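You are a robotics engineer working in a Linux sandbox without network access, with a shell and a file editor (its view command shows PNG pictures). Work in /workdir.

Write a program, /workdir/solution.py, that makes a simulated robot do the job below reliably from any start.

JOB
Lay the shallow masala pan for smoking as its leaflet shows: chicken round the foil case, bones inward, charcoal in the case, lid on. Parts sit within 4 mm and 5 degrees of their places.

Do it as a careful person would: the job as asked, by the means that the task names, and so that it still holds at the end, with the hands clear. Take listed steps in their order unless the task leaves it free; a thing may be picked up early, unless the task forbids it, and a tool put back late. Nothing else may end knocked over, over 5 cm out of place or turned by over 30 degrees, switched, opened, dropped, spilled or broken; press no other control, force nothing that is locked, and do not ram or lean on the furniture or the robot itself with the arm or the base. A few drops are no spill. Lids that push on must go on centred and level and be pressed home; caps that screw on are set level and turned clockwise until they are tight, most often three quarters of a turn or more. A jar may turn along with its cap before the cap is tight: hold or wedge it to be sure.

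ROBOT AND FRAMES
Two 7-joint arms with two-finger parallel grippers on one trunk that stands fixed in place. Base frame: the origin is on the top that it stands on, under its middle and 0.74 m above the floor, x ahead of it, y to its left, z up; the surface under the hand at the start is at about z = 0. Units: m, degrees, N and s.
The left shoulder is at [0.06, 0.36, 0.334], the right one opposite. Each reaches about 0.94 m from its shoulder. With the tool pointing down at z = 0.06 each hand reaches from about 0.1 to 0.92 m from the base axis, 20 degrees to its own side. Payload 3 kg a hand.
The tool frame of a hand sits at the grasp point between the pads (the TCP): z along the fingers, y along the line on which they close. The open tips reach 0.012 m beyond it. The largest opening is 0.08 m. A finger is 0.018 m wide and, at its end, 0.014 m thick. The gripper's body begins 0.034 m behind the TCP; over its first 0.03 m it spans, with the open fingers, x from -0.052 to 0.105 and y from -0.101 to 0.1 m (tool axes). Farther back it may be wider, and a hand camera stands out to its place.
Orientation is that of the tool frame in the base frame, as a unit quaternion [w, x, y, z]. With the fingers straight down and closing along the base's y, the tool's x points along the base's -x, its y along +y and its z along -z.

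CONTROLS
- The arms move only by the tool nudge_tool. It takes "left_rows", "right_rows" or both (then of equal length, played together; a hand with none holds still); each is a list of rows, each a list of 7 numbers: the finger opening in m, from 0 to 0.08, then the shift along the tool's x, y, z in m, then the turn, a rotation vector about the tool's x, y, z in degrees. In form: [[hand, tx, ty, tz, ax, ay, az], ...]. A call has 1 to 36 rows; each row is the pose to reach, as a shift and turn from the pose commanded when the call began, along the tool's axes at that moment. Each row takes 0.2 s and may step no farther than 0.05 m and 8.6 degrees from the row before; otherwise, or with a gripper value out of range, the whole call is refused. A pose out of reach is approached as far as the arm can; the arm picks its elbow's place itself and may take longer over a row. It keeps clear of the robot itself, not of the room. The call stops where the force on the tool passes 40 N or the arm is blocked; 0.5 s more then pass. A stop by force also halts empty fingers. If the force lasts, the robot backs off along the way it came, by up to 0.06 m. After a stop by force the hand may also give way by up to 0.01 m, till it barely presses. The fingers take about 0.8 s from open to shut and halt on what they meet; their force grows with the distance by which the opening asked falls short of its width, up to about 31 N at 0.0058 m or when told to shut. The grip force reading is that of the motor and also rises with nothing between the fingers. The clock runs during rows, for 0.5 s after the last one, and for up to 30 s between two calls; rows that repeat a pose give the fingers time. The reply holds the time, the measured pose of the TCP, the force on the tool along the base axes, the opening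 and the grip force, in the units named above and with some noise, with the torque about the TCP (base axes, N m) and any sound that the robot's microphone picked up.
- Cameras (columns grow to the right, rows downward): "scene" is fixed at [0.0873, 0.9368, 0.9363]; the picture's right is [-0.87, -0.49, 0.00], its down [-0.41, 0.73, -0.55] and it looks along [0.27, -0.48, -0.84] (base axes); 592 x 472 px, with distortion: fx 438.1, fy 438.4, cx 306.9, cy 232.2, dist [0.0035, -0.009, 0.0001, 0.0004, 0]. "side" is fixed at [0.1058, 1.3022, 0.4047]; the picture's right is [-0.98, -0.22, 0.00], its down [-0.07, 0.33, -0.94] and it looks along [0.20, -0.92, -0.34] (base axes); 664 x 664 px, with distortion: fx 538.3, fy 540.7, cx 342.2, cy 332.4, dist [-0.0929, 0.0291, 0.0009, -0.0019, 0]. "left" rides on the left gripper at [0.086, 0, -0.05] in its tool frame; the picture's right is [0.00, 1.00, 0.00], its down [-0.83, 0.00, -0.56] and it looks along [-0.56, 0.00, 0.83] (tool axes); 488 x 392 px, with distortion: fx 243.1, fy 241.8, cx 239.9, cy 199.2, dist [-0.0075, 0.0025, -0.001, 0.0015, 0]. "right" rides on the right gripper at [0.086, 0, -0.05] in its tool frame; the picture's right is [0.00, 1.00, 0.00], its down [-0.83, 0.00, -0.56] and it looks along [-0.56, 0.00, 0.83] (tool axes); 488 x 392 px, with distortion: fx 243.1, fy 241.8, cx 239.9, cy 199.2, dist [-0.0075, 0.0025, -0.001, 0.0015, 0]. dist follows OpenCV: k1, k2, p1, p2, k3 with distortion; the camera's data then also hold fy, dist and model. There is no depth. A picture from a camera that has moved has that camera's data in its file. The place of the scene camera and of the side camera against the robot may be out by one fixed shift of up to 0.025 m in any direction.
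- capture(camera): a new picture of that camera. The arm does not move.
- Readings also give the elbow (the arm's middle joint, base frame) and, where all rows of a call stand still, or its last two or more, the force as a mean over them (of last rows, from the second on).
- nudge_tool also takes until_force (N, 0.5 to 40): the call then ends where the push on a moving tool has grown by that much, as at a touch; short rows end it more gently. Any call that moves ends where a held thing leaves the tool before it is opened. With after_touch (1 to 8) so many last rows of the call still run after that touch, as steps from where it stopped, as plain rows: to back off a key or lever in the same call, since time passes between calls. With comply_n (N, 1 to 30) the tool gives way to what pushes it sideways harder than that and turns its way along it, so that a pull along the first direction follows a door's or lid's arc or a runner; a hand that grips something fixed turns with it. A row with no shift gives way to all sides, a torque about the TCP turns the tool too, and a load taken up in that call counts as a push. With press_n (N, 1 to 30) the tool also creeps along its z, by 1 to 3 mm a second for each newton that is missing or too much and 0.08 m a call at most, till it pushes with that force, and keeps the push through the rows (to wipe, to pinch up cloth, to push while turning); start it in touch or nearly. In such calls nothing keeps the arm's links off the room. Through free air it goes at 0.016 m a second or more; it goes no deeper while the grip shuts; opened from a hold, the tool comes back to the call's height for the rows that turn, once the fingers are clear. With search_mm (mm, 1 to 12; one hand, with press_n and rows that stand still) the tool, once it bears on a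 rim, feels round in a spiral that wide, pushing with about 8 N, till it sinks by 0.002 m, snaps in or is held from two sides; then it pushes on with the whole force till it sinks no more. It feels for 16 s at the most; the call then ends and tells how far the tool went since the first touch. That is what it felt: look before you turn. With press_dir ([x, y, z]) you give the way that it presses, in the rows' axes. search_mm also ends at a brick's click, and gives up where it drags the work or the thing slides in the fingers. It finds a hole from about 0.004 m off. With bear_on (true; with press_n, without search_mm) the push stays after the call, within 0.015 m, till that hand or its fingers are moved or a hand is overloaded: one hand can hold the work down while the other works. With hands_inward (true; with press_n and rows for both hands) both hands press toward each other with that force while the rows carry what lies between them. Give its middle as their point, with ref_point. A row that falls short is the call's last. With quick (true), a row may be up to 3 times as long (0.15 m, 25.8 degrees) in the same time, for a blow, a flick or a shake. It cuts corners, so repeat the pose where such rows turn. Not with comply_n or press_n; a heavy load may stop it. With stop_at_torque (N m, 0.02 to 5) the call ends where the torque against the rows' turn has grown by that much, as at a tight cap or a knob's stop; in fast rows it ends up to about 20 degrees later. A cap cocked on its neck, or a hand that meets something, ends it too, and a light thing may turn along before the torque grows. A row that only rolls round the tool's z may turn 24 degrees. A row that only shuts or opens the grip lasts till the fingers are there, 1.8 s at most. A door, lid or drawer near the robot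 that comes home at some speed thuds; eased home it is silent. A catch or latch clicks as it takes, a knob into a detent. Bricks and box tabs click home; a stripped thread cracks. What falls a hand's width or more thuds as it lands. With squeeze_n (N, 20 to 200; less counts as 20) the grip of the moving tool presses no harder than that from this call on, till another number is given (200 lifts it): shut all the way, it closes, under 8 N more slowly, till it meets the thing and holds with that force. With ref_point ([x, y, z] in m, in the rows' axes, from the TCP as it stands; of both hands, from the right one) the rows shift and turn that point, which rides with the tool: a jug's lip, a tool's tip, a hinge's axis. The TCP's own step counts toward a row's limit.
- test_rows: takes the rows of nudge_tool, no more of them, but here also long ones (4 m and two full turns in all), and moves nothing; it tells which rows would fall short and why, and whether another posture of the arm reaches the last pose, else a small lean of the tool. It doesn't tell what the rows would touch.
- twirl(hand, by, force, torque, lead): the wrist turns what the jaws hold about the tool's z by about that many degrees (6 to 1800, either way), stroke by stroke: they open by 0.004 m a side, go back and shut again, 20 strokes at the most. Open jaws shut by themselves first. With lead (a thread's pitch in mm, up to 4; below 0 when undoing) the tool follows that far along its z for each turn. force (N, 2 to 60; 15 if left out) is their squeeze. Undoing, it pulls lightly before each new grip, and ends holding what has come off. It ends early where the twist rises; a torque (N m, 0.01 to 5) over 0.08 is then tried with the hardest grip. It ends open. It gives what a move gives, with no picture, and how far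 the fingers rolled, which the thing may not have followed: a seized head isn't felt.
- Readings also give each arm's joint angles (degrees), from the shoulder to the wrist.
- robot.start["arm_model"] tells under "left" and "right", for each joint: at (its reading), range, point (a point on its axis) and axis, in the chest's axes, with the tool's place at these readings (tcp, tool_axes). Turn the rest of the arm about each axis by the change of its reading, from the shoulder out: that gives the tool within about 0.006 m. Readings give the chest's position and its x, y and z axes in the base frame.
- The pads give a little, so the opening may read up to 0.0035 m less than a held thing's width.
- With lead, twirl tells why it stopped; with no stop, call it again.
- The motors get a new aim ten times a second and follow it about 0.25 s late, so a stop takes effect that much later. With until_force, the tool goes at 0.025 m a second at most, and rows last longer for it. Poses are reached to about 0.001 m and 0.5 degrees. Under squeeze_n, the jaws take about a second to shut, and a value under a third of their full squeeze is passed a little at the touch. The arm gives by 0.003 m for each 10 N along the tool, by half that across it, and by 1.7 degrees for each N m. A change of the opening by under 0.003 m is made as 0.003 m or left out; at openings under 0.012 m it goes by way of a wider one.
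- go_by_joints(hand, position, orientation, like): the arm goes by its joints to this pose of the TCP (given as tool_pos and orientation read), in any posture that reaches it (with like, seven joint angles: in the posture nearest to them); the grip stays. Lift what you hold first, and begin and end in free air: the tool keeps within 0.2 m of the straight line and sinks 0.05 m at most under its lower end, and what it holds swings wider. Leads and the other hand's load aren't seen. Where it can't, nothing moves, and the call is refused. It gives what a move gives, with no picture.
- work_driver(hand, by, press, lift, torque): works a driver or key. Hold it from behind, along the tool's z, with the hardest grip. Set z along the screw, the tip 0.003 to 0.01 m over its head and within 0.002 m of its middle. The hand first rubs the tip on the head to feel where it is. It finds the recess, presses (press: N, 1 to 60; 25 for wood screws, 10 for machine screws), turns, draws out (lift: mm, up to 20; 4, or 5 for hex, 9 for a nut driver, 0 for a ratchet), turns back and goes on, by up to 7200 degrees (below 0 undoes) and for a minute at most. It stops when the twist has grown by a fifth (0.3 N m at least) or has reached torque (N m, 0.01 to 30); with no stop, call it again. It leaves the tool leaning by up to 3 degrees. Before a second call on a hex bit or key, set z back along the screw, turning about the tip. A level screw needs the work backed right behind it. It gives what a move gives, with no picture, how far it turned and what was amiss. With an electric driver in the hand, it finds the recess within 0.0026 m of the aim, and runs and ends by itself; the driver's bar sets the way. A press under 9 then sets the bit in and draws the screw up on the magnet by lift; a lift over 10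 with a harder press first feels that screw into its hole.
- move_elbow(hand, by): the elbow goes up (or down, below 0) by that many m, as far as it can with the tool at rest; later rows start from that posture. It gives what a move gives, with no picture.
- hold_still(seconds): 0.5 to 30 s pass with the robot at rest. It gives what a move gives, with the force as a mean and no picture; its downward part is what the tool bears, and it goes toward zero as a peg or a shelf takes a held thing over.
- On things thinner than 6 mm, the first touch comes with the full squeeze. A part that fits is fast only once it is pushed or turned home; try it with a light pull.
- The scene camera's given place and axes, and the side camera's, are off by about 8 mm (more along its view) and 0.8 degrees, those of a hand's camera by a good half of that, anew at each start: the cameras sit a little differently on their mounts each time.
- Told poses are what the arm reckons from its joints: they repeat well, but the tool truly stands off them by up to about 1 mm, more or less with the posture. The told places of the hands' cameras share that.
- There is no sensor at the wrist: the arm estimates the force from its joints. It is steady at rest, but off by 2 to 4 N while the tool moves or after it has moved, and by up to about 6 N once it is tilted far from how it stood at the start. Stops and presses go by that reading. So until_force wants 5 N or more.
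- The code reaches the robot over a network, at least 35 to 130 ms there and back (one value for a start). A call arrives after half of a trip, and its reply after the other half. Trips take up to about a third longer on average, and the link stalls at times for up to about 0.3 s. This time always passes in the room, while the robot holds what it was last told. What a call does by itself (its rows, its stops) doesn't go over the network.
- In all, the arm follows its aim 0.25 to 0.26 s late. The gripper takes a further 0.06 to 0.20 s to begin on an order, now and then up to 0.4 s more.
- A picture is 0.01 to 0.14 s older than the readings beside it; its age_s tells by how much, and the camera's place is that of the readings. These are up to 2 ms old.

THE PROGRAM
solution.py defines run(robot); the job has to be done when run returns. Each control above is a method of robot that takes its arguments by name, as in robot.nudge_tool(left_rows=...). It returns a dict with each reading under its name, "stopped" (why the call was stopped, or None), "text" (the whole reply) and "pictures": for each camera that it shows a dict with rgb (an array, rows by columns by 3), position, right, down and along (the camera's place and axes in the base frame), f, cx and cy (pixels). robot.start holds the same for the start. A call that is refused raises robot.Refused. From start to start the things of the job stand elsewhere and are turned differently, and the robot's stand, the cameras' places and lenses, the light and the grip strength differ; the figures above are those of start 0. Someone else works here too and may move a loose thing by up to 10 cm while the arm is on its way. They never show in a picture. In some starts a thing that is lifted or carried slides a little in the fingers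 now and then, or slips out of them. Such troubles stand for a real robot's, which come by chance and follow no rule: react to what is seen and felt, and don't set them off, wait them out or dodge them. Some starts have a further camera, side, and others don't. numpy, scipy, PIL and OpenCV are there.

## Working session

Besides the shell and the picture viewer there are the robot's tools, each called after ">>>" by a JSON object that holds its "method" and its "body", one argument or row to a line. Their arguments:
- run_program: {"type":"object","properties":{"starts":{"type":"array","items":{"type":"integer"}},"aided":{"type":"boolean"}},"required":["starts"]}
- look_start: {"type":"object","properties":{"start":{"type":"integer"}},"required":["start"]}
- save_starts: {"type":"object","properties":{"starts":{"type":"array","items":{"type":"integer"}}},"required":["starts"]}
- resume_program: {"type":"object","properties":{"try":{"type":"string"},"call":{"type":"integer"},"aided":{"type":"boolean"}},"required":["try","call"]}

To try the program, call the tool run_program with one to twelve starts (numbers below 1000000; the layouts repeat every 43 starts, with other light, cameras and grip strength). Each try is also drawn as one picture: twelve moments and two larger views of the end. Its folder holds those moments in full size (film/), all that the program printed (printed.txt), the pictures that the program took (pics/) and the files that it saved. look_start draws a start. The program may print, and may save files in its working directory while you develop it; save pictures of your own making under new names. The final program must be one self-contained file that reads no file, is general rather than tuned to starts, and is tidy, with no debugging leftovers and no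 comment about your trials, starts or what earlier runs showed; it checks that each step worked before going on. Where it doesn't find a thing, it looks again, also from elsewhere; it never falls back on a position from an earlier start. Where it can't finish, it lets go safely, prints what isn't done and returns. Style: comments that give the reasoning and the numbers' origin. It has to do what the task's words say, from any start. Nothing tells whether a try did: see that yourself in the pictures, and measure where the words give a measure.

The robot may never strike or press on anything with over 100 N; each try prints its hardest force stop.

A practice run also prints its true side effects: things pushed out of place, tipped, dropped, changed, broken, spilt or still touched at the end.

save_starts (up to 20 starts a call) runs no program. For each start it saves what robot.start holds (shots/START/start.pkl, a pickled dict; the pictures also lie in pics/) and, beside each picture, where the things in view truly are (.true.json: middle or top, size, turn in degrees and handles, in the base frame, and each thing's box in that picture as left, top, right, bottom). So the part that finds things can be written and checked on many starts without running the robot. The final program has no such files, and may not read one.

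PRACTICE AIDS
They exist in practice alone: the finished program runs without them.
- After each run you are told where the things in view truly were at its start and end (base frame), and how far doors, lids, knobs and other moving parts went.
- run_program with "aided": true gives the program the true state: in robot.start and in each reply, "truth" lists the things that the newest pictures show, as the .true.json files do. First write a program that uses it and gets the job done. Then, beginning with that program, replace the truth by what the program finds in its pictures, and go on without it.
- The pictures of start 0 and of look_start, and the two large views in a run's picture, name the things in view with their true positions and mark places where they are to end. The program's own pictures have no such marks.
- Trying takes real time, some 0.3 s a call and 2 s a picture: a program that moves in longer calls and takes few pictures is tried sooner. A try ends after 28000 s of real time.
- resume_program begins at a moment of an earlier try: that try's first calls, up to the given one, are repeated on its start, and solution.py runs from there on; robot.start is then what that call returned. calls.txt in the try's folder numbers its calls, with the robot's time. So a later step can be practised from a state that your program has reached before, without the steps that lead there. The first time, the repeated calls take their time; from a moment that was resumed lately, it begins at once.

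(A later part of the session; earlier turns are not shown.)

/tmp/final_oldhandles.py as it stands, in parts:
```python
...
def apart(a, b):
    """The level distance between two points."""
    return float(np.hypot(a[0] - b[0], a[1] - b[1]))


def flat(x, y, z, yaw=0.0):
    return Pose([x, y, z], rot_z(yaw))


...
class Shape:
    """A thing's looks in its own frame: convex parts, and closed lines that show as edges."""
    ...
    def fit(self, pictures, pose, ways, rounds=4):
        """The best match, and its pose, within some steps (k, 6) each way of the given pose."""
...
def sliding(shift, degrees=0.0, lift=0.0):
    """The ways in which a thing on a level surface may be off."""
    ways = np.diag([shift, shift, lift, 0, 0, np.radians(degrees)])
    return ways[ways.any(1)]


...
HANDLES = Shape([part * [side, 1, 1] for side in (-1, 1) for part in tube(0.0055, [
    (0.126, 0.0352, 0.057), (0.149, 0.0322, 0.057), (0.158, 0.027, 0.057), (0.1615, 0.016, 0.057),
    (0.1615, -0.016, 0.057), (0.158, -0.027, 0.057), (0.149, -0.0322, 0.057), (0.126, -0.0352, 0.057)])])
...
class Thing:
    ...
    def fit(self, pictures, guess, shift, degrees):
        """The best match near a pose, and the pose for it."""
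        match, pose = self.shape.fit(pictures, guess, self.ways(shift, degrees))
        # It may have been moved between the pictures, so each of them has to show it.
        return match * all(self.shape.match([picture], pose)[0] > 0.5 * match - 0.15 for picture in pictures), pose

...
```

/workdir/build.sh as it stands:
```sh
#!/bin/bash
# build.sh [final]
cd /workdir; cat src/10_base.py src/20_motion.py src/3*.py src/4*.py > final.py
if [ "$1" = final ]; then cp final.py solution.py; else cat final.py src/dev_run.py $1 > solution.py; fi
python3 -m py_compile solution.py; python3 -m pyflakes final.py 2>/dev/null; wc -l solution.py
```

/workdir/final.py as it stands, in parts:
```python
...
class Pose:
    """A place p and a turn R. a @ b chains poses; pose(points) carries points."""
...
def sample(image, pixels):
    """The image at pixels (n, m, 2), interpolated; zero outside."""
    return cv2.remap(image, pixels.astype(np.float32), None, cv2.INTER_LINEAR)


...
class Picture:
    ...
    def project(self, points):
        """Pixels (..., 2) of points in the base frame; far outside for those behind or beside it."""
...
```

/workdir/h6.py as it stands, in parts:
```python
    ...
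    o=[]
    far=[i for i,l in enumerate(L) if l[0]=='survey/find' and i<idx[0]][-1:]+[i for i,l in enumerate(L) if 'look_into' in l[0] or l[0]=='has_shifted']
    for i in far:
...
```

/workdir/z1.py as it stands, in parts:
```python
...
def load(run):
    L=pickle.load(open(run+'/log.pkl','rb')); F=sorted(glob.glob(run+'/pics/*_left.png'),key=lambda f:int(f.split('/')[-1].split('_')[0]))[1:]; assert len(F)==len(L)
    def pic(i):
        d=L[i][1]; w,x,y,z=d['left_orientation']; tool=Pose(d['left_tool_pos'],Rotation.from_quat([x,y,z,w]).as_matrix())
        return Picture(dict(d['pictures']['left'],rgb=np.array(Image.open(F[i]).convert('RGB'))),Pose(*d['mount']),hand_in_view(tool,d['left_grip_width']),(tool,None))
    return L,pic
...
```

```bash
cd /workdir && cat > h7.py <<'EOF'
exec(open('z1.py').read().split("if __name__")[0])
old={}; exec(open('/tmp/final_oldhandles.py').read(),old); OLD=Shape(old['HANDLES'].parts)
import os
for run in sorted(glob.glob('runs/05[4-9]*')+glob.glob('runs/06*')+glob.glob('runs/071*')):
    if not os.path.exists(run+'/log.pkl'): continue
    try: L,pic=load(run)
    except Exception as e: continue
    hs=[i for i,l in enumerate(L) if l[0]=='has_shifted']
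    for k in range(0,len(hs)-1,2):
        a=hs[k:k+2]; b=[i for i,l in enumerate(L) if 'look_into' in l[0] and i<a[0]][-2:]
        def pan(i):
            T=[t for t in L[i][1].get('truth',[]) if 'masala' in t['name']]
            return T and flat(*T[0]['centre'][:2],0,T[0]['yaw'])
        if not pan(b[0]) or not pan(a[0]): continue
        before=[pic(i) for i in b]; after=[pic(i) for i in a]; o=[]
        for S_ in (OLD,HANDLES):
            m0,pose=S_.fit(before,pan(b[0]),sliding(0.004,4)); match,now=S_.fit(after,pose,sliding(0.008,8))
            o.append('%.1f mm kept %.2f (%.2f %.2f)'%(1000*np.linalg.norm(now(S_.points)-pose(S_.points),axis=1).mean(),S_.fit(after,pose,sliding(0.001,1))[0]/max(match,0.1),m0,match))
        print(run[5:],'true %.1f'%(1000*apart(pan(a[0]).p,pan(b[0]).p)),' | '.join(o),flush=True)
EOF
python3 h7.py
```

```text
055_start1056 true 0.0 0.6 mm kept 1.01 (1.09 1.07) | 0.5 mm kept 1.00 (1.65 1.60)
055_start1057 true 0.0 0.3 mm kept 0.99 (1.13 1.12) | 0.2 mm kept 1.00 (1.57 1.56)
055_start1059 true 0.0 0.3 mm kept 1.00 (1.11 1.06) | 0.5 mm kept 1.01 (1.64 1.59)
055_start1060 true 0.0 0.3 mm kept 1.01 (1.10 1.09) | 0.2 mm kept 1.01 (1.68 1.63)
055_start1062 true 0.0 0.1 mm kept 1.00 (1.09 1.06) | 0.1 mm kept 1.00 (1.45 1.34)
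056_start1069 true 0.0 0.2 mm kept 1.00 (1.11 1.09) | 0.2 mm kept 1.00 (1.63 1.59)
056_start1070 true 0.0 0.2 mm kept 1.01 (1.14 1.12) | 0.1 mm kept 1.00 (1.61 1.54)
056_start1071 true 0.0 0.0 mm kept 0.99 (1.07 1.01) | 0.2 mm kept 1.01 (1.58 1.50)
056_start1072 true 0.0 0.2 mm kept 1.00 (1.18 1.15) | 0.2 mm kept 1.00 (1.69 1.67)
056_start1073 true 0.0 0.1 mm kept 0.99 (1.08 1.05) | 0.2 mm kept 1.00 (1.54 1.49)
056_start1074 true 0.0 0.4 mm kept 1.00 (1.04 1.03) | 0.3 mm kept 1.00 (1.47 1.45)
056_start1075 true 0.0 0.3 mm kept 1.00 (1.08 1.08) | 0.2 mm kept 1.00 (1.39 1.35)
056_start1076 true 0.0 0.4 mm kept 1.00 (1.15 1.10) | 0.4 mm kept 1.00 (1.55 1.50)
056_start1077 true 0.0 0.1 mm kept 1.00 (1.10 1.12) | 0.1 mm kept 1.00 (1.53 1.54)
056_start1078 true 0.0 0.1 mm kept 1.00 (1.15 1.07) | 0.5 mm kept 1.00 (1.71 1.57)
056_start1079 true 0.0 0.1 mm kept 1.00 (1.21 1.21) | 0.2 mm kept 1.00 (1.70 1.66)
058_start1080 true 0.0 0.1 mm kept 1.00 (1.13 1.08) | 0.2 mm kept 1.00 (1.59 1.43)
058_start1082 true 0.0 0.3 mm kept 1.00 (0.91 0.92) | 0.3 mm kept 1.00 (1.27 1.26)
058_start1083 true 0.0 0.1 mm kept 1.00 (1.11 1.10) | 0.1 mm kept 1.00 (1.54 1.48)
058_start1084 true 0.0 0.0 mm kept 1.00 (1.14 1.14) | 0.1 mm kept 1.00 (1.63 1.63)
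058_start1085 true 0.0 0.1 mm kept 1.00 (1.14 1.08) | 0.2 mm kept 0.99 (1.52 1.42)
058_start1086 true 0.0 0.2 mm kept 1.01 (1.10 1.05) | 0.4 mm kept 1.00 (1.72 1.66)
058_start1087 true 0.0 0.1 mm kept 1.00 (1.14 1.12) | 0.0 mm kept 1.00 (1.68 1.60)
058_start1088 true 0.0 0.2 mm kept 1.00 (1.16 1.11) | 0.1 mm kept 1.00 (1.71 1.58)
058_start1089 true 0.0 0.2 mm kept 1.00 (1.13 1.09) | 0.3 mm kept 1.00 (1.58 1.50)
058_start1091 true 0.0 0.2 mm kept 1.00 (1.14 1.09) | 0.0 mm kept 1.00 (1.73 1.67)
061_start1081 true 0.0 0.3 mm kept 1.00 (1.13 1.09) | 0.1 mm kept 1.00 (1.67 1.57)
061_start1090 true 0.0 0.3 mm kept 1.01 (1.17 1.19) | 0.3 mm kept 1.00 (1.45 1.44)
061_start1092 true 0.0 0.1 mm kept 1.00 (1.17 1.17) | 0.2 mm kept 1.00 (1.68 1.64)
061_start1093 true 0.0 0.2 mm kept 0.99 (1.08 1.08) | 0.2 mm kept 1.00 (1.51 1.52)
061_start1094 true 0.0 0.4 mm kept 1.00 (1.01 1.01) | 0.1 mm kept 1.00 (1.46 1.43)
061_start1095 true 0.0 0.2 mm kept 1.00 (1.13 1.03) | 0.1 mm kept 1.00 (1.65 1.64)
061_start1096 true 0.0 0.0 mm kept 1.00 (1.09 1.00) | 0.1 mm kept 1.00 (1.69 1.58)
061_start1104 true 0.0 0.3 mm kept 1.00 (1.20 1.18) | 0.3 mm kept 1.00 (1.65 1.58)
061_start1107 true 0.0 0.5 mm kept 1.00 (1.21 1.16) | 0.2 mm kept 1.00 (1.83 1.77)
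061_start1124 true 0.0 0.6 mm kept 0.99 (1.02 1.05) | 0.2 mm kept 1.00 (1.66 1.59)
061_start1133 true 0.0 0.3 mm kept 1.00 (1.18 1.15) | 0.3 mm kept 1.00 (1.48 1.40)
061_start1176 true 2.0 3.7 mm kept 0.99 (1.07 1.07) | 3.5 mm kept 1.00 (1.43 1.37)
061_start1176 true 0.0 0.1 mm kept 1.00 (1.11 1.09) | 0.2 mm kept 1.00 (1.42 1.40)
063_start1098 true 0.0 0.4 mm kept 1.00 (1.20 1.22) | 0.2 mm kept 1.00 (1.79 1.80)
063_start1099 true 0.0 0.9 mm kept 1.00 (1.13 1.10) | 1.0 mm kept 1.00 (1.65 1.63)
063_start1102 true 0.0 0.2 mm kept 1.00 (1.02 1.05) | 0.2 mm kept 1.00 (1.45 1.39)
063_start1219 true 0.0 0.4 mm kept 1.00 (1.19 1.16) | 0.3 mm kept 1.00 (1.57 1.64)
065_start1293 true 0.0 0.3 mm kept 1.00 (1.08 1.07) | 0.2 mm kept 1.00 (1.57 1.57)
065_start1298 true 0.0 0.2 mm kept 1.00 (1.01 1.03) | 0.1 mm kept 1.01 (1.54 1.48)
071_start1382 true 0.0 0.5 mm kept 1.00 (1.18 1.16) | 0.3 mm kept 1.00 (1.64 1.57)
071_start1389 true 0.0 0.2 mm kept 1.00 (1.06 1.04) | 0.2 mm kept 1.00 (1.47 1.41)
071_start1391 true 0.0 0.3 mm kept 1.00 (1.18 1.13) | 0.2 mm kept 1.00 (1.64 1.59)
071_start1393 true 0.0 0.2 mm kept 1.00 (1.12 1.06) | 0.3 mm kept 1.00 (1.57 1.50)
071_start1396 true 0.0 0.2 mm kept 1.00 (1.13 1.13) | 0.2 mm kept 1.00 (1.72 1.65)
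071_start1399 true 0.0 0.3 mm kept 1.00 (1.05 1.06) | 0.1 mm kept 1.00 (1.58 1.61)
071_start1402 true 0.0 1.5 mm kept 1.00 (1.11 1.02) | 0.2 mm kept 1.00 (1.67 1.64)
071_start1405 true 0.0 0.2 mm kept 1.00 (1.14 1.08) | 0.1 mm kept 1.00 (1.65 1.53)
071_start1408 true 1.0 0.3 mm kept 1.00 (1.19 1.19) | 0.1 mm kept 1.00 (1.72 1.69)
071_start1411 true 0.0 0.2 mm kept 1.00 (1.11 1.03) | 0.1 mm kept 1.00 (1.58 1.52)
071_start1414 true 0.0 0.1 mm kept 1.00 (1.08 1.10) | 0.2 mm kept 1.00 (1.47 1.43)
071_start1417 true 0.0 0.6 mm kept 1.01 (0.93 0.89) | 0.4 mm kept 1.00 (1.49 1.43)
```

View /workdir/runs/071_start1411/film.png

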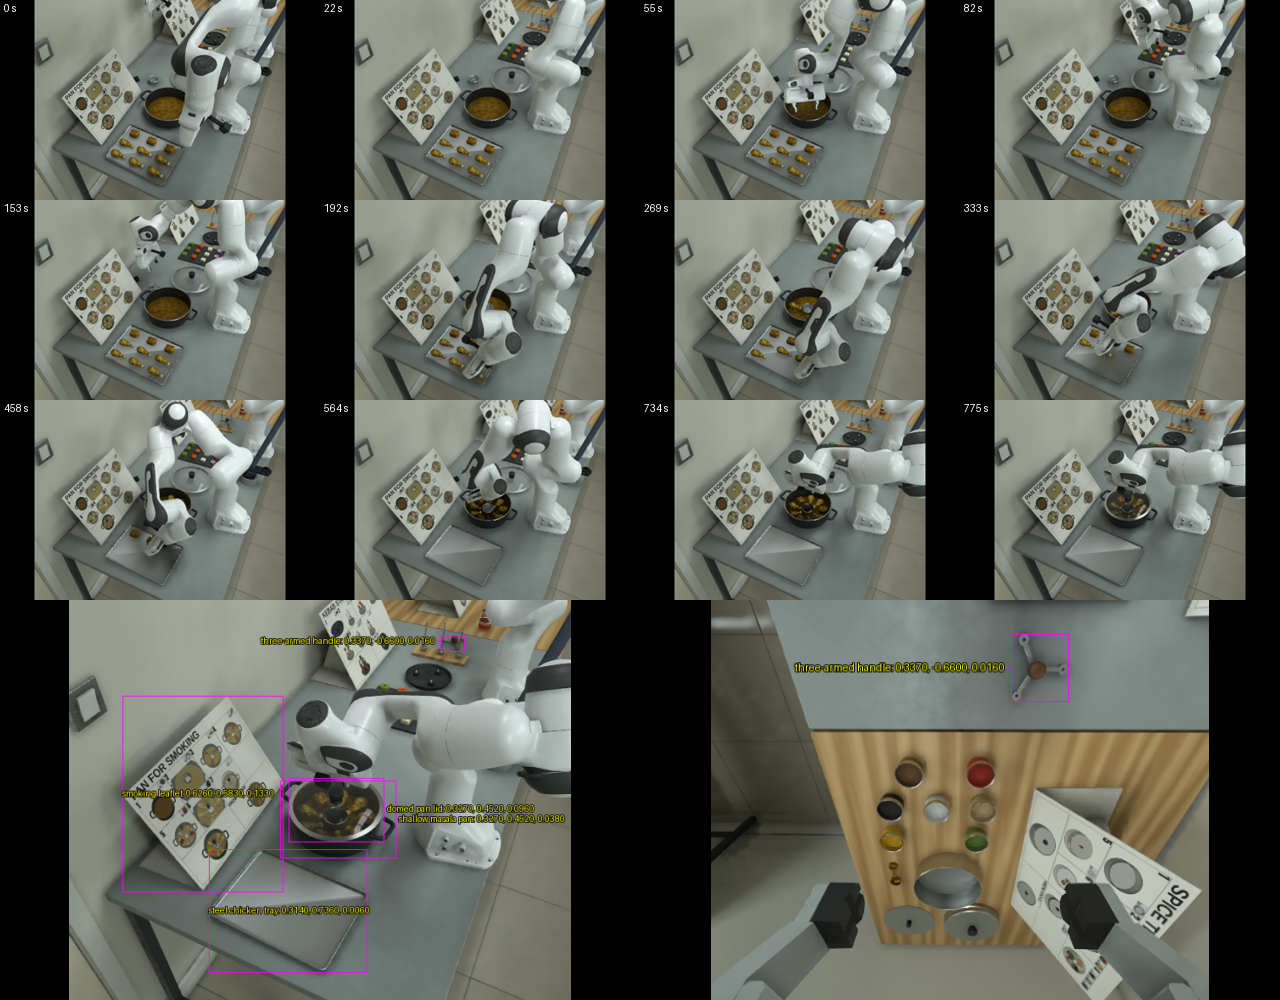

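>>> {"method": "look_start", "body": {
  "start": 1411
}}

```text
clock: 0.0
left_tool_pos: [0.0689, 0.7798, 0.3508]
left_orientation: [0.0, 0.0, 1.0, 0.0]
left_ft_force: [0.0, 0.0, 0.0]
left_torque: [0.0, 0.0, 0.0]
left_grip_width: 0.08
left_grasp_force: 0.2
left_joint angles: [-87.5, -23.1, -1.2, 139.9, -0.5, 63.3, -88.4]
left_elbow: [0.0561, 0.3123, 0.657]
right_tool_pos: [0.6286, 0.0107, 0.3211]
right_orientation: [0.0, 0.001, 1.0, 0.0]
right_ft_force: [0.0, 0.0, 0.0]
right_torque: [0.0, 0.0, 0.0]
right_grip_width: 0.08
right_grasp_force: 0.1
right_joint angles: [28.7, 23.8, 5.3, 87.5, -2.3, 68.8, 34.5]
right_elbow: [0.2339, -0.256, 0.59]
chest position: [0.0001, -0.0001, 0.3339]
chest axes: [[1.0, 0.0, 0.0], [0.0, 1.0, 0.0], [0.0, 0.0, 1.0]]
pictures: runs/072_start1411/pics/000_scene.png, runs/072_start1411/pics/000_right.png, runs/072_start1411/pics/000_left.png, runs/072_start1411/pics/000_side.png
```

View /workdir/runs/072_start1411/pics/000_scene.png

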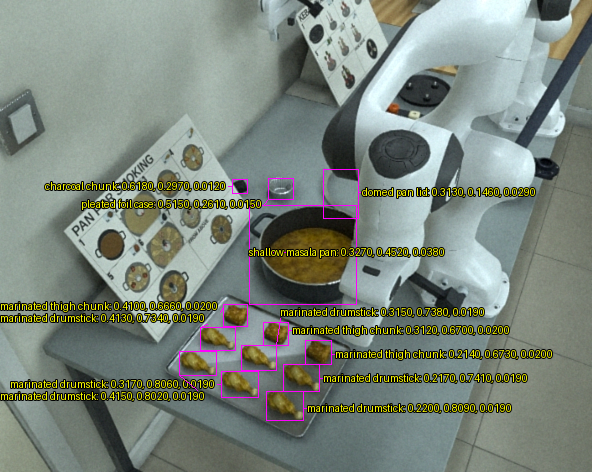

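```bash
cd /workdir && ls runs/072_start1411/pics runs/072_start1411; ls *.png *.txt *.md 2>/dev/null | head -50; python3 - <<'EOF'
import glob,json
o=[]
for s in range(43):
    fs=glob.glob('/workdir/shots/%d/pics/*scene.true.json'%s)
    if not fs: continue
    T=json.load(open(fs[0])); T=T if isinstance(T,list) else T.get('things',T)
    p=[t for t in T if 'masala' in t['name']]
    o.append((s,p[0]['yaw'] if p else None))
print(o)
EOF
```

```text
runs/072_start1411:
pics

runs/072_start1411/pics:
000_left.json
000_left.png
000_right.json
000_right.png
000_scene.json
000_scene.png
000_side.json
000_side.png
c5.txt
z7.png
[(0, 0.0), (1, -1.0), (2, 3.0), (3, -3.0), (4, -5.0), (5, 3.0), (6, 5.0), (7, -178.0), (8, 0.0), (9, -1.0), (10, -2.0), (11, -1.0), (12, 0.0), (13, -3.0), (14, -3.0), (15, -3.0), (16, 0.0), (17, 1.0), (18, 0.0), (19, 1.0), (20, 2.0), (21, -2.0), (22, -1.0), (23, 0.0), (24, 1.0), (25, 0.0), (26, 0.0), (27, 4.0), (28, -1.0), (29, -2.0), (30, 8.0), (31, -3.0), (32, -1.0), (33, 0.0), (34, 0.0), (35, 174.0), (36, -2.0), (37, 0.0), (38, -3.0), (39, 4.0), (40, -2.0), (41, 1.0), (42, 1.0)]
```

```bash
cd /workdir && cat rect.py | head -40; find . /tmp -maxdepth 2 -iname "*leaf*" | head; ls runs | grep -E "_start(7|35|50|78|1039|1067|1082|1297|1411)$"; grep -l "179\.\|-179\." runs/0[4-7]*/dev.txt | head -0; for f in runs/0[4-7]*/dev.txt; do grep SURVEYED $f | grep -E "ERR [-0-9. ]+yaw -?1[78][0-9]" >/dev/null && echo $f; done
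```

```text
from lib import *
from scipy.optimize import least_squares
import glob
# leaflet plane by matching rectified views of the same panel
def plane(par):
    d,t,yaw=par
    R=rz(yaw); n=R@np.array([np.cos(np.radians(t)),0,-np.sin(np.radians(t))]); right=R@np.array([0,-1.,0]); dn=R@np.array([-np.sin(np.radians(t)),0,-np.cos(np.radians(t))])
    O=np.array([0.53+d,0.653,0])-right*0.21-dn*0.3
    return O,right,dn
def rect(c,par,u0,v0,w,h,res):
    O,r,d=plane(par); u,v=np.meshgrid(u0+(np.arange(int(w/res))-int(w/res)/2)*res,v0+(np.arange(int(h/res))-int(h/res)/2)*res)
    uv=c.proj(O+u[...,None]*r+v[...,None]*d).astype(np.float32)
    return cv2.remap(c.rgb,uv[...,0],uv[...,1],cv2.INTER_LANCZOS4)
if __name__=='__main__':
    fs=sorted(glob.glob('runs/005_start1/pics/*left.png'))[1:]+sorted(glob.glob('runs/006_start1/pics/*left.png'))[1:10]
    cams=[loadcam(f) for f in fs]
    sift=cv2.SIFT_create(contrastThreshold=0.02); par0=[0,27.8,1]
    res=0.0004; F=[]
    O,r,d=plane(par0)
    for c in cams:
        im=rect(c,par0,0.21,0.15,0.42,0.30,res)
        m=np.full(c.rgb.shape[:2],255,np.uint8); m[262:,:165]=0; m[262:,320:]=0
        c2=Cam(dict(position=c.p,right=c.R[0],down=c.R[1],along=c.R[2],f=c.K[0,0],fy=c.K[1,1],cx=c.K[0,2],cy=c.K[1,2],dist=c.d,rgb=m))
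        mm=cv2.erode((rect(c2,par0,0.21,0.15,0.42,0.30,res)>250).astype(np.uint8),np.ones((15,15)))
        k,de=sift.detectAndCompute(cv2.cvtColor(im,cv2.COLOR_RGB2GRAY),mm)
        p=np.array([x.pt for x in k])*res
        F.append((p,de,c.proj(O+p[:,:1]*r+p[:,1:]*d)))
    M=[]
    for i in range(len(cams)):
        for j in range(i):
            for a,b in cv2.BFMatcher().knnMatch(F[i][1],F[j][1],k=2):
                if a.distance<0.6*b.distance and np.linalg.norm(F[i][0][a.queryIdx]-F[j][0][a.trainIdx])<0.01: M.append((i,j,*F[i][2][a.queryIdx],*F[j][2][a.trainIdx]))
    M=np.array(M); print(len(M))
    I=M[:,0].astype(int); J=M[:,1].astype(int)
    def loc(idx,uv): return np.array([cams[i].R@cams[i].ray(p) for i,p in zip(idx,uv)])
    A=loc(I,M[:,2:4]); B=loc(J,M[:,4:6]); Rs=np.array([c.R for c in cams]); Ps=np.array([c.p for c in cams])
    def f(x):
        O,r,d=plane(x[:3]); n=np.cross(r,d); Q=Rot.from_rotvec(x[3:6],degrees=True).as_matrix(); out=[]
        for idx,L in ((I,A),(J,B)):
            ray=np.einsum('nij,ni->nj',Rs[idx],L@Q.T); p=Ps[idx]+np.einsum('nij,i->nj',Rs[idx],x[6:9])
./v/leaf_006008.png
./v/leaf_006010.png
./v/leaf_006003.png
./v/leaf_006015.png
./v/leaf_006022.png
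./v/leaf_006013.png
./v/leaf_006017.png
./leaf1.npy
039_start50
043_start50
052_start1039
054_start1067
058_start1082
064_start1297
071_start1411
072_start1411
runs/043_start50/dev.txt
runs/052_start1039/dev.txt
runs/054_start1067/dev.txt
runs/058_start1082/dev.txt
runs/071_start1411/dev.txtfind: ‘/tmp/bash_tool_b41ca410-1372-4eab-89c5-4c8ff7d878f3’: Permission denied
```

```bash
cd /workdir && ls v | grep -iE "leaf|rect|sheet|plan|above" ; sed -n 40,80p rect.py; python3 -c "
import numpy as np; a=np.load('leaf1.npy'); print(a.shape,a)"
```

```text
leaf_006003.png
leaf_006008.png
leaf_006010.png
leaf_006013.png
leaf_006015.png
leaf_006017.png
leaf_006022.png
            ray=np.einsum('nij,ni->nj',Rs[idx],L@Q.T); p=Ps[idx]+np.einsum('nij,i->nj',Rs[idx],x[6:9])
            X=p+ray*(((O-p)@n)/(ray@n))[:,None]; out.append(np.c_[X@r,X@d])
        return np.r_[((out[0]-out[1])*1000).ravel(),x[6:9]*200,x[6]*1e6]
    s=least_squares(f,par0+[0]*6,loss='soft_l1',f_scale=0.3,x_scale=[.001,1,1,1,1,1,.001,.001,.001]); print(s.x.round(4),np.median(abs(s.fun)))
    np.save('leaf1.npy',s.x)
    Q=Rot.from_rotvec(s.x[3:6],degrees=True).as_matrix()
    for c in cams: c.p=c.p+c.R.T@s.x[6:9]; c.R=Q.T@c.R
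    names=[f[5:8]+f[-12:-9] for f in fs]; C=dict(zip(names,cams))
    for nm,u,v in (('006013',0.31,0.255),('006015',0.31,0.255),('006017',0.11,0.25),('006003',0.16,0.165),('006022',0.16,0.165),('006008',0.26,0.08),('006010',0.36,0.08)):
        im=rect(C[nm],s.x[:3],u,v,0.10,0.08,0.00008); cv2.imwrite(f'v/leaf_{nm}.png',np.clip(im[...,::-1]*(230/np.percentile(im,95)),0,255).astype(np.uint8))
(9,) [-2.17423890e-03  3.00312965e+01  1.56574103e+00 -1.91860955e-01
  2.62240460e-01  2.56896176e-01  5.63067670e-10  8.66345361e-04
 -5.96501620e-03]
```

View /workdir/v/leaf_006013.png

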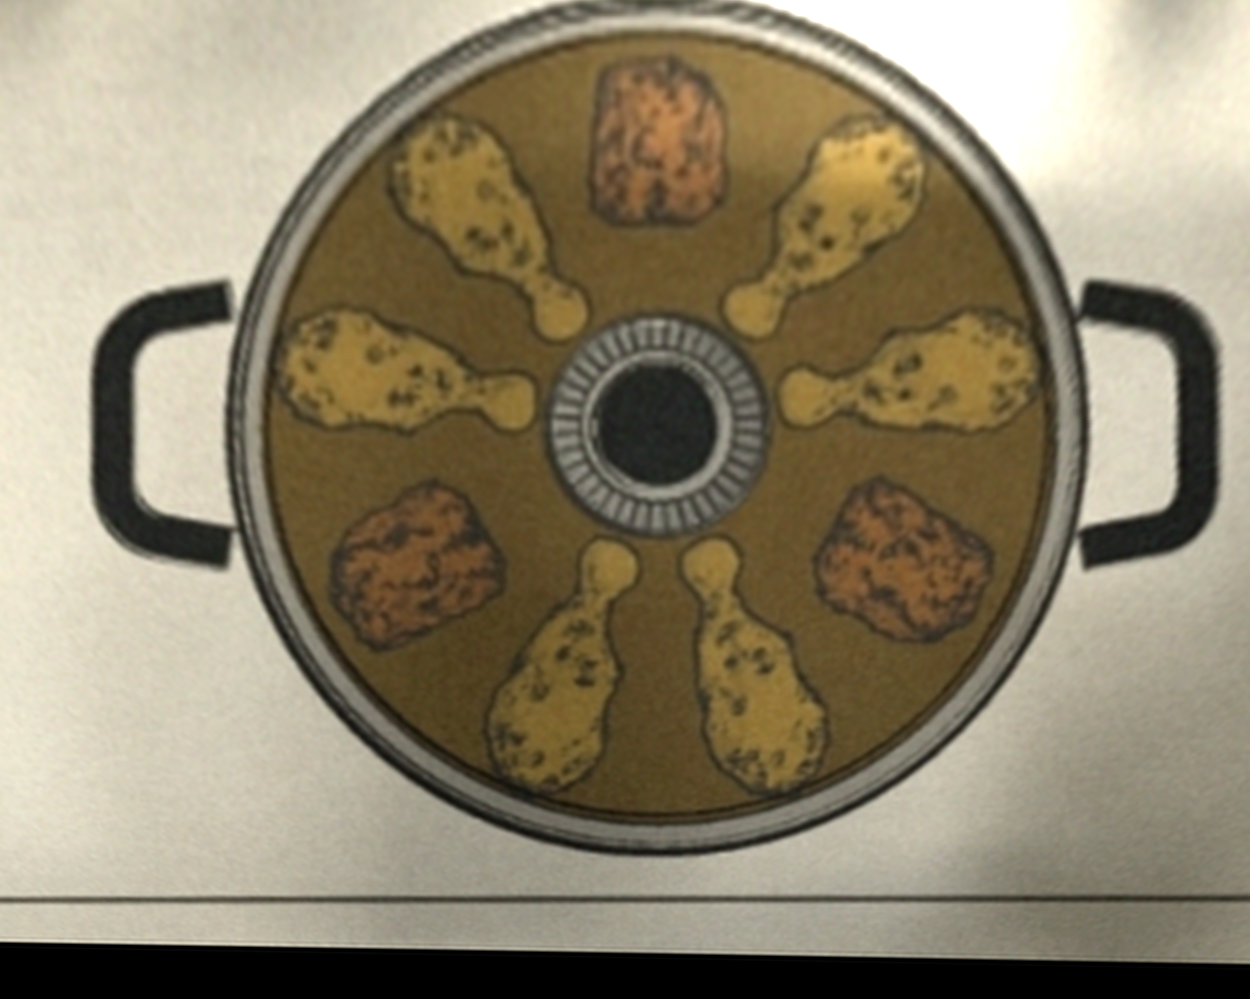

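```bash
cd /workdir && cat > h8.py <<'EOF'
exec(open('z1.py').read().split("if __name__")[0])
tiles=[]
for run in ('runs/071_start1399','runs/071_start1417','runs/071_start1405','runs/071_start1411','runs/058_start1082','runs/054_start1067'):
    L,pic=load(run); mount=Pose(*L[-1][1]['mount'])
    first=[i for i,l in enumerate(L) if l[0]=='survey'][0]
    i=[i for i,l in enumerate(L) if l[0]=='survey/find' and i<first][-1]
    T=[t for t in L[i][1]['truth'] if 'masala' in t['name']][0]; pose=flat(*T['centre'][:2],0,(T['yaw']+90)%180-90)
    p=pic(i); p.pose=p.told@mount
    y,x=np.meshgrid(*[np.arange(0.17,-0.17,-0.0008)]*2); g=pose(np.dstack([x,y,0*x+0.008]))
    im=sample(p.rgb,p.project(g)); im=(im*150/np.median(im[170:260,170:260,0])).clip(0,255).astype(np.uint8).copy()
    cv2.putText(im,'%s yaw %d'%(run[-4:],T['yaw']),(5,20),0,0.6,(255,0,0),2); tiles.append(im)
Image.fromarray(np.vstack([np.hstack(tiles[:3]),np.hstack(tiles[3:])])).save('/tmp/h8.png')
EOF
python3 h8.py
```

```text
(no output)
```

View /tmp/h8.png

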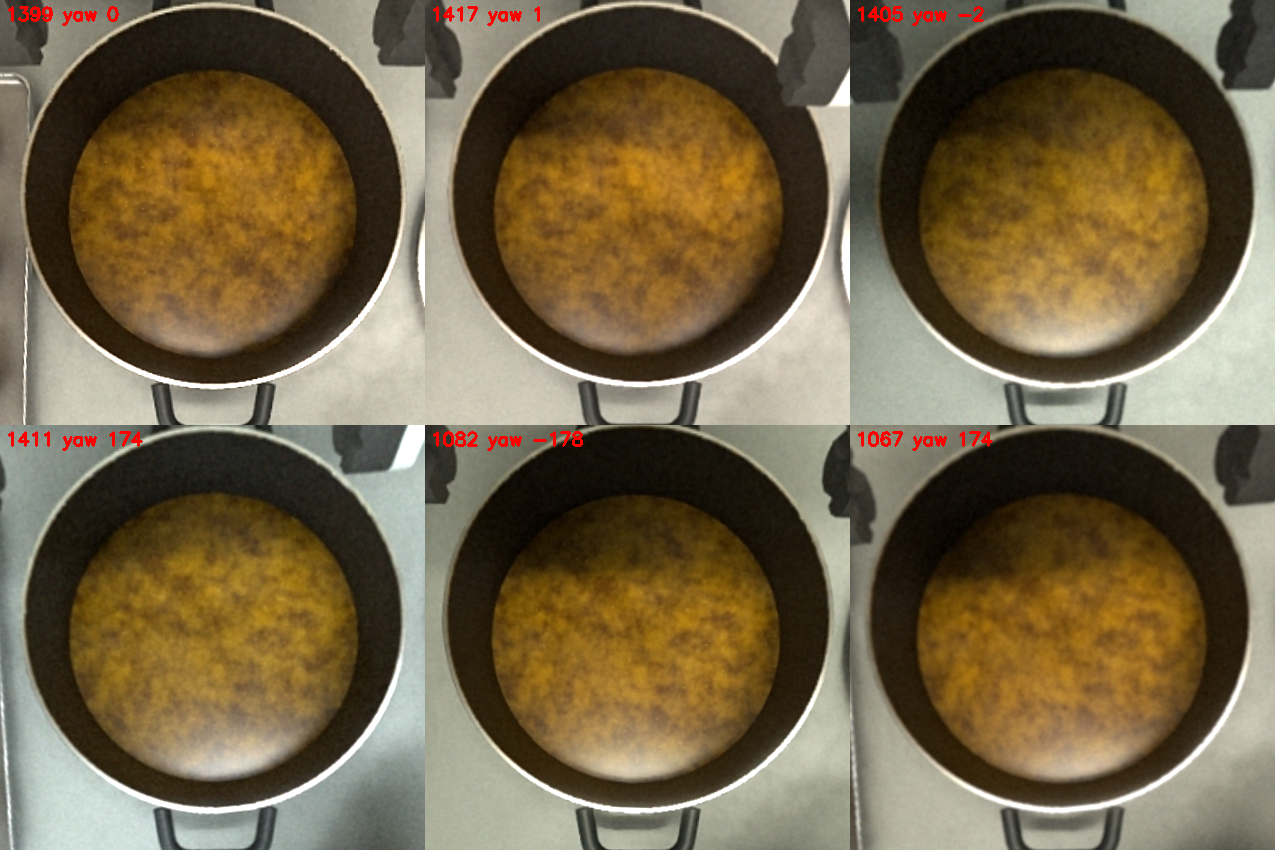

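```bash
cd /workdir && for d in runs/04[3-9]* runs/05* runs/06* runs/071*; do [ -f $d/solution.py ] || continue; if grep -q "harness tips\|^RND\|test of the" $d/solution.py; then continue; fi; t=$(grep -hE "slipped|Stopped|keeps" $d/printed.txt 2>/dev/null | cut -c1-70 | paste -sd'|' | cut -c1-200); n=$((n+1)); [ -n "$t" ] && echo "${d#runs/} $t"; done; echo $n runs
```

```text
051_start1034 Stopped: the chunk is not in its place. Not done: lid.
051_start1036 Stopped: the chunk is not in its place. Not done: lid.
051_start1037 Stopped: the chunk is not in its place. Not done: lid.
051_start1061 Stopped: the drumstick is not in its place. Not done: drumstick, drums
051_start1064 Stopped: the drumstick is not in its place. Not done: drumstick, drums
052_start1041 Stopped: the chunk is not in its place. Not done: chunk, chunk, chunk,
052_start1044 Stopped: the chunk is not in its place. Not done: foil case, drumstick
052_start1064 Stopped: the chunk is not in its place. Not done: chunk, charcoal, lid
053_start1047 foil case: it has slipped out of the fingers
056_start1080 drumstick: it has slipped out of the fingers|Stopped: the drumstick is not in its place. Not done: drumstick, drums
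058_start1090 Stopped: the drumstick is not in its place. Not done: drumstick, drums
061_start1176 charcoal: it has slipped out of the fingers
065_start1296 foil case: it has slipped out of the fingers|Stopped: the foil case is nowhere to be seen. Not done: foil case, dru
069_start1296 Stopped: it has slipped out of the fingers. Not done: foil case, drums
071_start1402 lid: it has slipped out of the fingers
142 runs
```

```bash
cd /workdir && for r in 065_start1296 069_start1296 053_start1047 061_start1176 056_start1080 071_start1402; do n=$(grep -n "slipped" runs/$r/dev.txt | head -1 | cut -d: -f1); echo "== $r"; sed -n "$((n-7)),$((n))p" runs/$r/dev.txt | cut -c1-190; sed -n "$n,\$p" runs/$r/dev.txt | grep -m3 "confirm" | cut -c1-170; done
```

```text
== 065_start1296
84 148s       nudge [0.6759, 0.2662, 0.0341] [-8, 40, 15, 111, -150, 19, -33] [-4.0, 2.1, 0.1] 0.0759  {'until_force': 9} 
85 149s       nudge [0.6758, 0.2659, 0.0256] [-9, 42, 16, 111, -152, 20, -32] [-2.9, 3.0, 0.2] 0.0759  {'until_force': 7} 
86 151s       nudge [0.6757, 0.2659, 0.0256] [-9, 42, 16, 111, -152, 20, -32] [-2.9, 2.9, 0.3] 0.0616   
87 152s       nudge [0.671, 0.2659, 0.1265] [-6, 28, 11, 116, -141, 10, -40] [-2.2, 1.3, 0.1] 0.0616   
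87 152s  SET foil case [0.    0.    0.008] 180
88 154s       go_by [0.667, 0.3318, 0.1533] [-14, 21, 17, 124, -108, 26, -28] [-2.6, -0.7, -0.5] 0.0616   
89 156s       go_by [0.6071, 0.4035, 0.1506] [-19, 15, 20, 132, -77, 38, -20] [-3.1, 0.1, -2.2] 0.0383 STOPPED stopped (left hand): the held thing left the tool; the commanded pose is now th
89 156s   !! way_down it has slipped out of the fingers match 1.27
100 168s    picture 17 find/confirm
100 168s   confirm foil case False [0.15, 0.53, 0.54] [0.4935 0.3872 0.    ] yaw 0.0 tilt 0 ERR 8.5 -7.8 yaw 0.0 (true z 0.0150 tilt 180)
124 196s    picture 22 find/confirm
== 069_start1296
127 190s    picture 23 approach
127 190s   see foil case [1.2]  [0.6784 0.2668 0.0001] yaw 0.0 tilt 0 ERR -0.6 -0.2 yaw 0.0 (true z 0.0150 tilt 0)
128 191s       nudge [0.676, 0.267, 0.0666] [-11, 36, 18, 113, -146, 17, -38] [-2.6, 1.0, 1.8] 0.0763   
129 193s       nudge [0.6784, 0.2663, 0.0335] [-12, 41, 18, 111, -149, 20, -36] [-3.6, 2.6, 0.5] 0.0763  {'until_force': 9} 
130 194s       nudge [0.6787, 0.267, 0.0259] [-11, 42, 18, 111, -149, 20, -37] [-2.8, 1.5, 0.5] 0.0763  {'until_force': 7} 
131 196s       nudge [0.6787, 0.267, 0.026] [-11, 42, 18, 111, -149, 20, -37] [-2.8, 1.6, 0.6] 0.0614   
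132 198s       nudge [0.6726, 0.2667, 0.1261] [-10, 28, 15, 116, -140, 11, -42] [-3.1, 0.9, 1.5] 0.0403 STOPPED stopped in row 5 (left hand): the held thing left the tool; the commanded pose
132 198s   !! take it has slipped out of the fingers match 1.20
== 053_start1047
79 141s       go_by [0.3995, 0.3484, 0.133] [97, -54, -97, 139, -44, 84, 38] [1.0, 0.3, 0.6] 0.0626   
80 143s       go_by [0.2955, 0.4462, 0.1343] [65, -48, -86, 156, -49, 85, 25] [-1.8, 2.9, 0.9] 0.0626   
81 144s       nudge [0.2956, 0.4461, 0.1343] [65, -48, -86, 156, -49, 85, 25] [-1.9, 3.0, 0.9] 0.0626   
83 144s    picture 16 
83 144s   check pan True 1.76 [-0.2 -0.1  0. ] [0.2957 0.4461 0.    ] yaw -3.0 tilt 0 ERR -0.3 0.1 yaw 0.0 (true z 0.0380 tilt 0)
84 145s       nudge [0.2955, 0.4458, 0.0732] [76, -47, -102, 155, -56, 77, 27] [-1.7, 2.6, 0.0] 0.0626   
85 147s       nudge [0.2959, 0.4461, 0.0521] [80, -48, -108, 154, -60, 75, 29] [-2.1, 1.1, 1.2] 0.0447 STOPPED stopped in row 6 (left hand): the held thing left the tool; the commanded pose 
85 147s   !! set_down it has slipped out of the fingers match 1.76
90 152s   confirm pan True [0.18, 2.11, 1.18] [0.2957 0.4462 0.    ] yaw -2.7 tilt 0 ERR -0.3 0.2 yaw 0.3 (true z 0.0380 tilt 0)
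96 156s    picture 19 find/confirm
96 156s   confirm foil case True [0.25, 1.44, 1.49] [0.2964 0.452  0.008 ] yaw 0.0 tilt 0 ERR -1.6 0.0 yaw 0.0 (true z 0.0230 tilt 0)
== 061_start1176
1049 1275s       nudge [0.3717, 0.8068, 0.0869] [-104, 50, 55, 107, -40, 72, 25] [0.4, -0.5, 0.0] 0.037   
1050 1277s       nudge [0.372, 0.8074, 0.0534] [-102, 53, 52, 106, -42, 70, 26] [-0.9, -0.1, -1.7] 0.037  {'until_force': 9} 
1051 1279s       nudge [0.372, 0.8064, 0.0476] [-101, 53, 51, 106, -43, 69, 26] [-0.8, -2.5, 0.7] 0.037  {'until_force': 7} 
1052 1280s       nudge [0.372, 0.8064, 0.0476] [-101, 53, 51, 106, -43, 69, 26] [-0.7, -2.3, 0.6] 0.0224   
1053 1282s       nudge [0.3722, 0.8071, 0.1467] [-107, 44, 60, 107, -36, 77, 24] [-0.8, -1.6, -1.8] 0.0224   
1053 1282s  SET charcoal [0.    0.    0.028] 0
1054 1283s       go_by [0.3804, 0.7303, 0.1621] [-113, 43, 70, 117, -35, 79, 22] [0.0, -2.5, -0.6] 0.0031 STOPPED stopped (left hand): the held thing left the tool; the commanded pose is now
1054 1283s   !! way_down it has slipped out of the fingers match 0.91
1059 1287s   confirm tray True [1.24, 1.24, 1.24] [0.2923 0.7314 0.    ] yaw 8.7 tilt 0 ERR 0.3 0.4 yaw 90.7 (true z 0.0060 tilt 0)
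1066 1296s    picture 177 find/confirm
1066 1296s   confirm charcoal True [0.79, 0.65, 0.53] [0.4143 0.6611 0.018 ] yaw 100.7 tilt 90 ERR -0.7 0.1 yaw -127.3 (true z 0.0180 tilt 90)
== 056_start1080
225 310s       nudge [0.3141, 0.7471, 0.0611] [52, -40, -120, 145, 47, 11, 50] [-2.1, -1.8, 1.7] 0.0434   
226 312s       nudge [0.3141, 0.7473, 0.0293] [55, -46, -124, 143, 45, 7, 47] [0.3, -0.9, 2.7] 0.0434  {'until_force': 9} 
227 313s       nudge [0.3146, 0.747, 0.0216] [56, -48, -125, 142, 45, 7, 47] [-0.7, -0.6, 2.8] 0.0434  {'until_force': 7} 
228 315s       nudge [0.3144, 0.747, 0.0219] [56, -47, -125, 142, 45, 7, 47] [-0.8, -0.8, 3.7] 0.029   
229 316s       nudge [0.3137, 0.7464, 0.1211] [44, -28, -110, 148, 49, 20, 55] [1.9, -0.5, 0.3] 0.0268   
229 316s  SET drumstick [-0.075  0.013  0.024] 170
230 318s       go_by [0.3858, 0.5933, 0.131] [49, -29, -103, 151, 23, 37, 43] [1.9, -2.0, 1.5] 0.0124 STOPPED stopped (left hand): the held thing left the tool; the commanded pose is now the
230 318s   !! way_down it has slipped out of the fingers match 1.10
239 328s    picture 42 find/confirm
239 328s   confirm drumstick True [0.91, 0.65, 0.91] [0.5074 0.6441 0.0155] yaw -49.1 tilt 0 ERR -1.6 -0.9 yaw 0.9 (true z 0.0150 tilt 0)
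250 341s    picture 45 find/confirm
== 071_start1402
652 864s    picture 109 approach
652 864s   see lid [1.47]  [0.2464 0.1399 0.    ] yaw 0.0 tilt 0 ERR -0.6 -0.1 yaw 0.0 (true z 0.0290 tilt 0)
653 865s       nudge [0.2467, 0.1405, 0.0898] [-39, -32, 97, 156, 43, 57, -29] [-1.4, -1.0, 2.2] 0.0515   
654 867s       nudge [0.247, 0.1396, 0.058] [-49, -34, 109, 155, 48, 53, -31] [-1.2, 0.5, 1.3] 0.0515  {'until_force': 9} 
655 869s       nudge [0.2467, 0.1399, 0.0503] [-51, -34, 112, 155, 49, 52, -32] [-1.0, 1.3, 1.7] 0.0515  {'until_force': 7} 
656 870s       nudge [0.2465, 0.14, 0.0502] [-51, -35, 112, 154, 49, 53, -32] [-1.2, 0.0, 1.1] 0.0371   
657 872s       nudge [0.2452, 0.1395, 0.1499] [-22, -35, 77, 156, 37, 68, -26] [-0.4, -0.7, 0.1] 0.0092 STOPPED stopped in row 5 (left hand): the held thing left the tool; the commanded pose
657 872s   !! take it has slipped out of the fingers match 1.47
661 876s   confirm lid True [0.17, 2.36, 1.86] [0.2448 0.1418 0.    ] yaw 0.0 tilt 0 ERR -0.2 -1.2 yaw 0.0 (true z 0.0290 tilt 0)
```

```bash
cd /workdir && ./build.sh final && awk 'length>120' solution.py | wc -l; grep -nE "open\(|pickle|truth|import os|start [0-9]|trial|earlier run" solution.py; cp -r src src_old10
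```

```text
1757 solution.py
0
```

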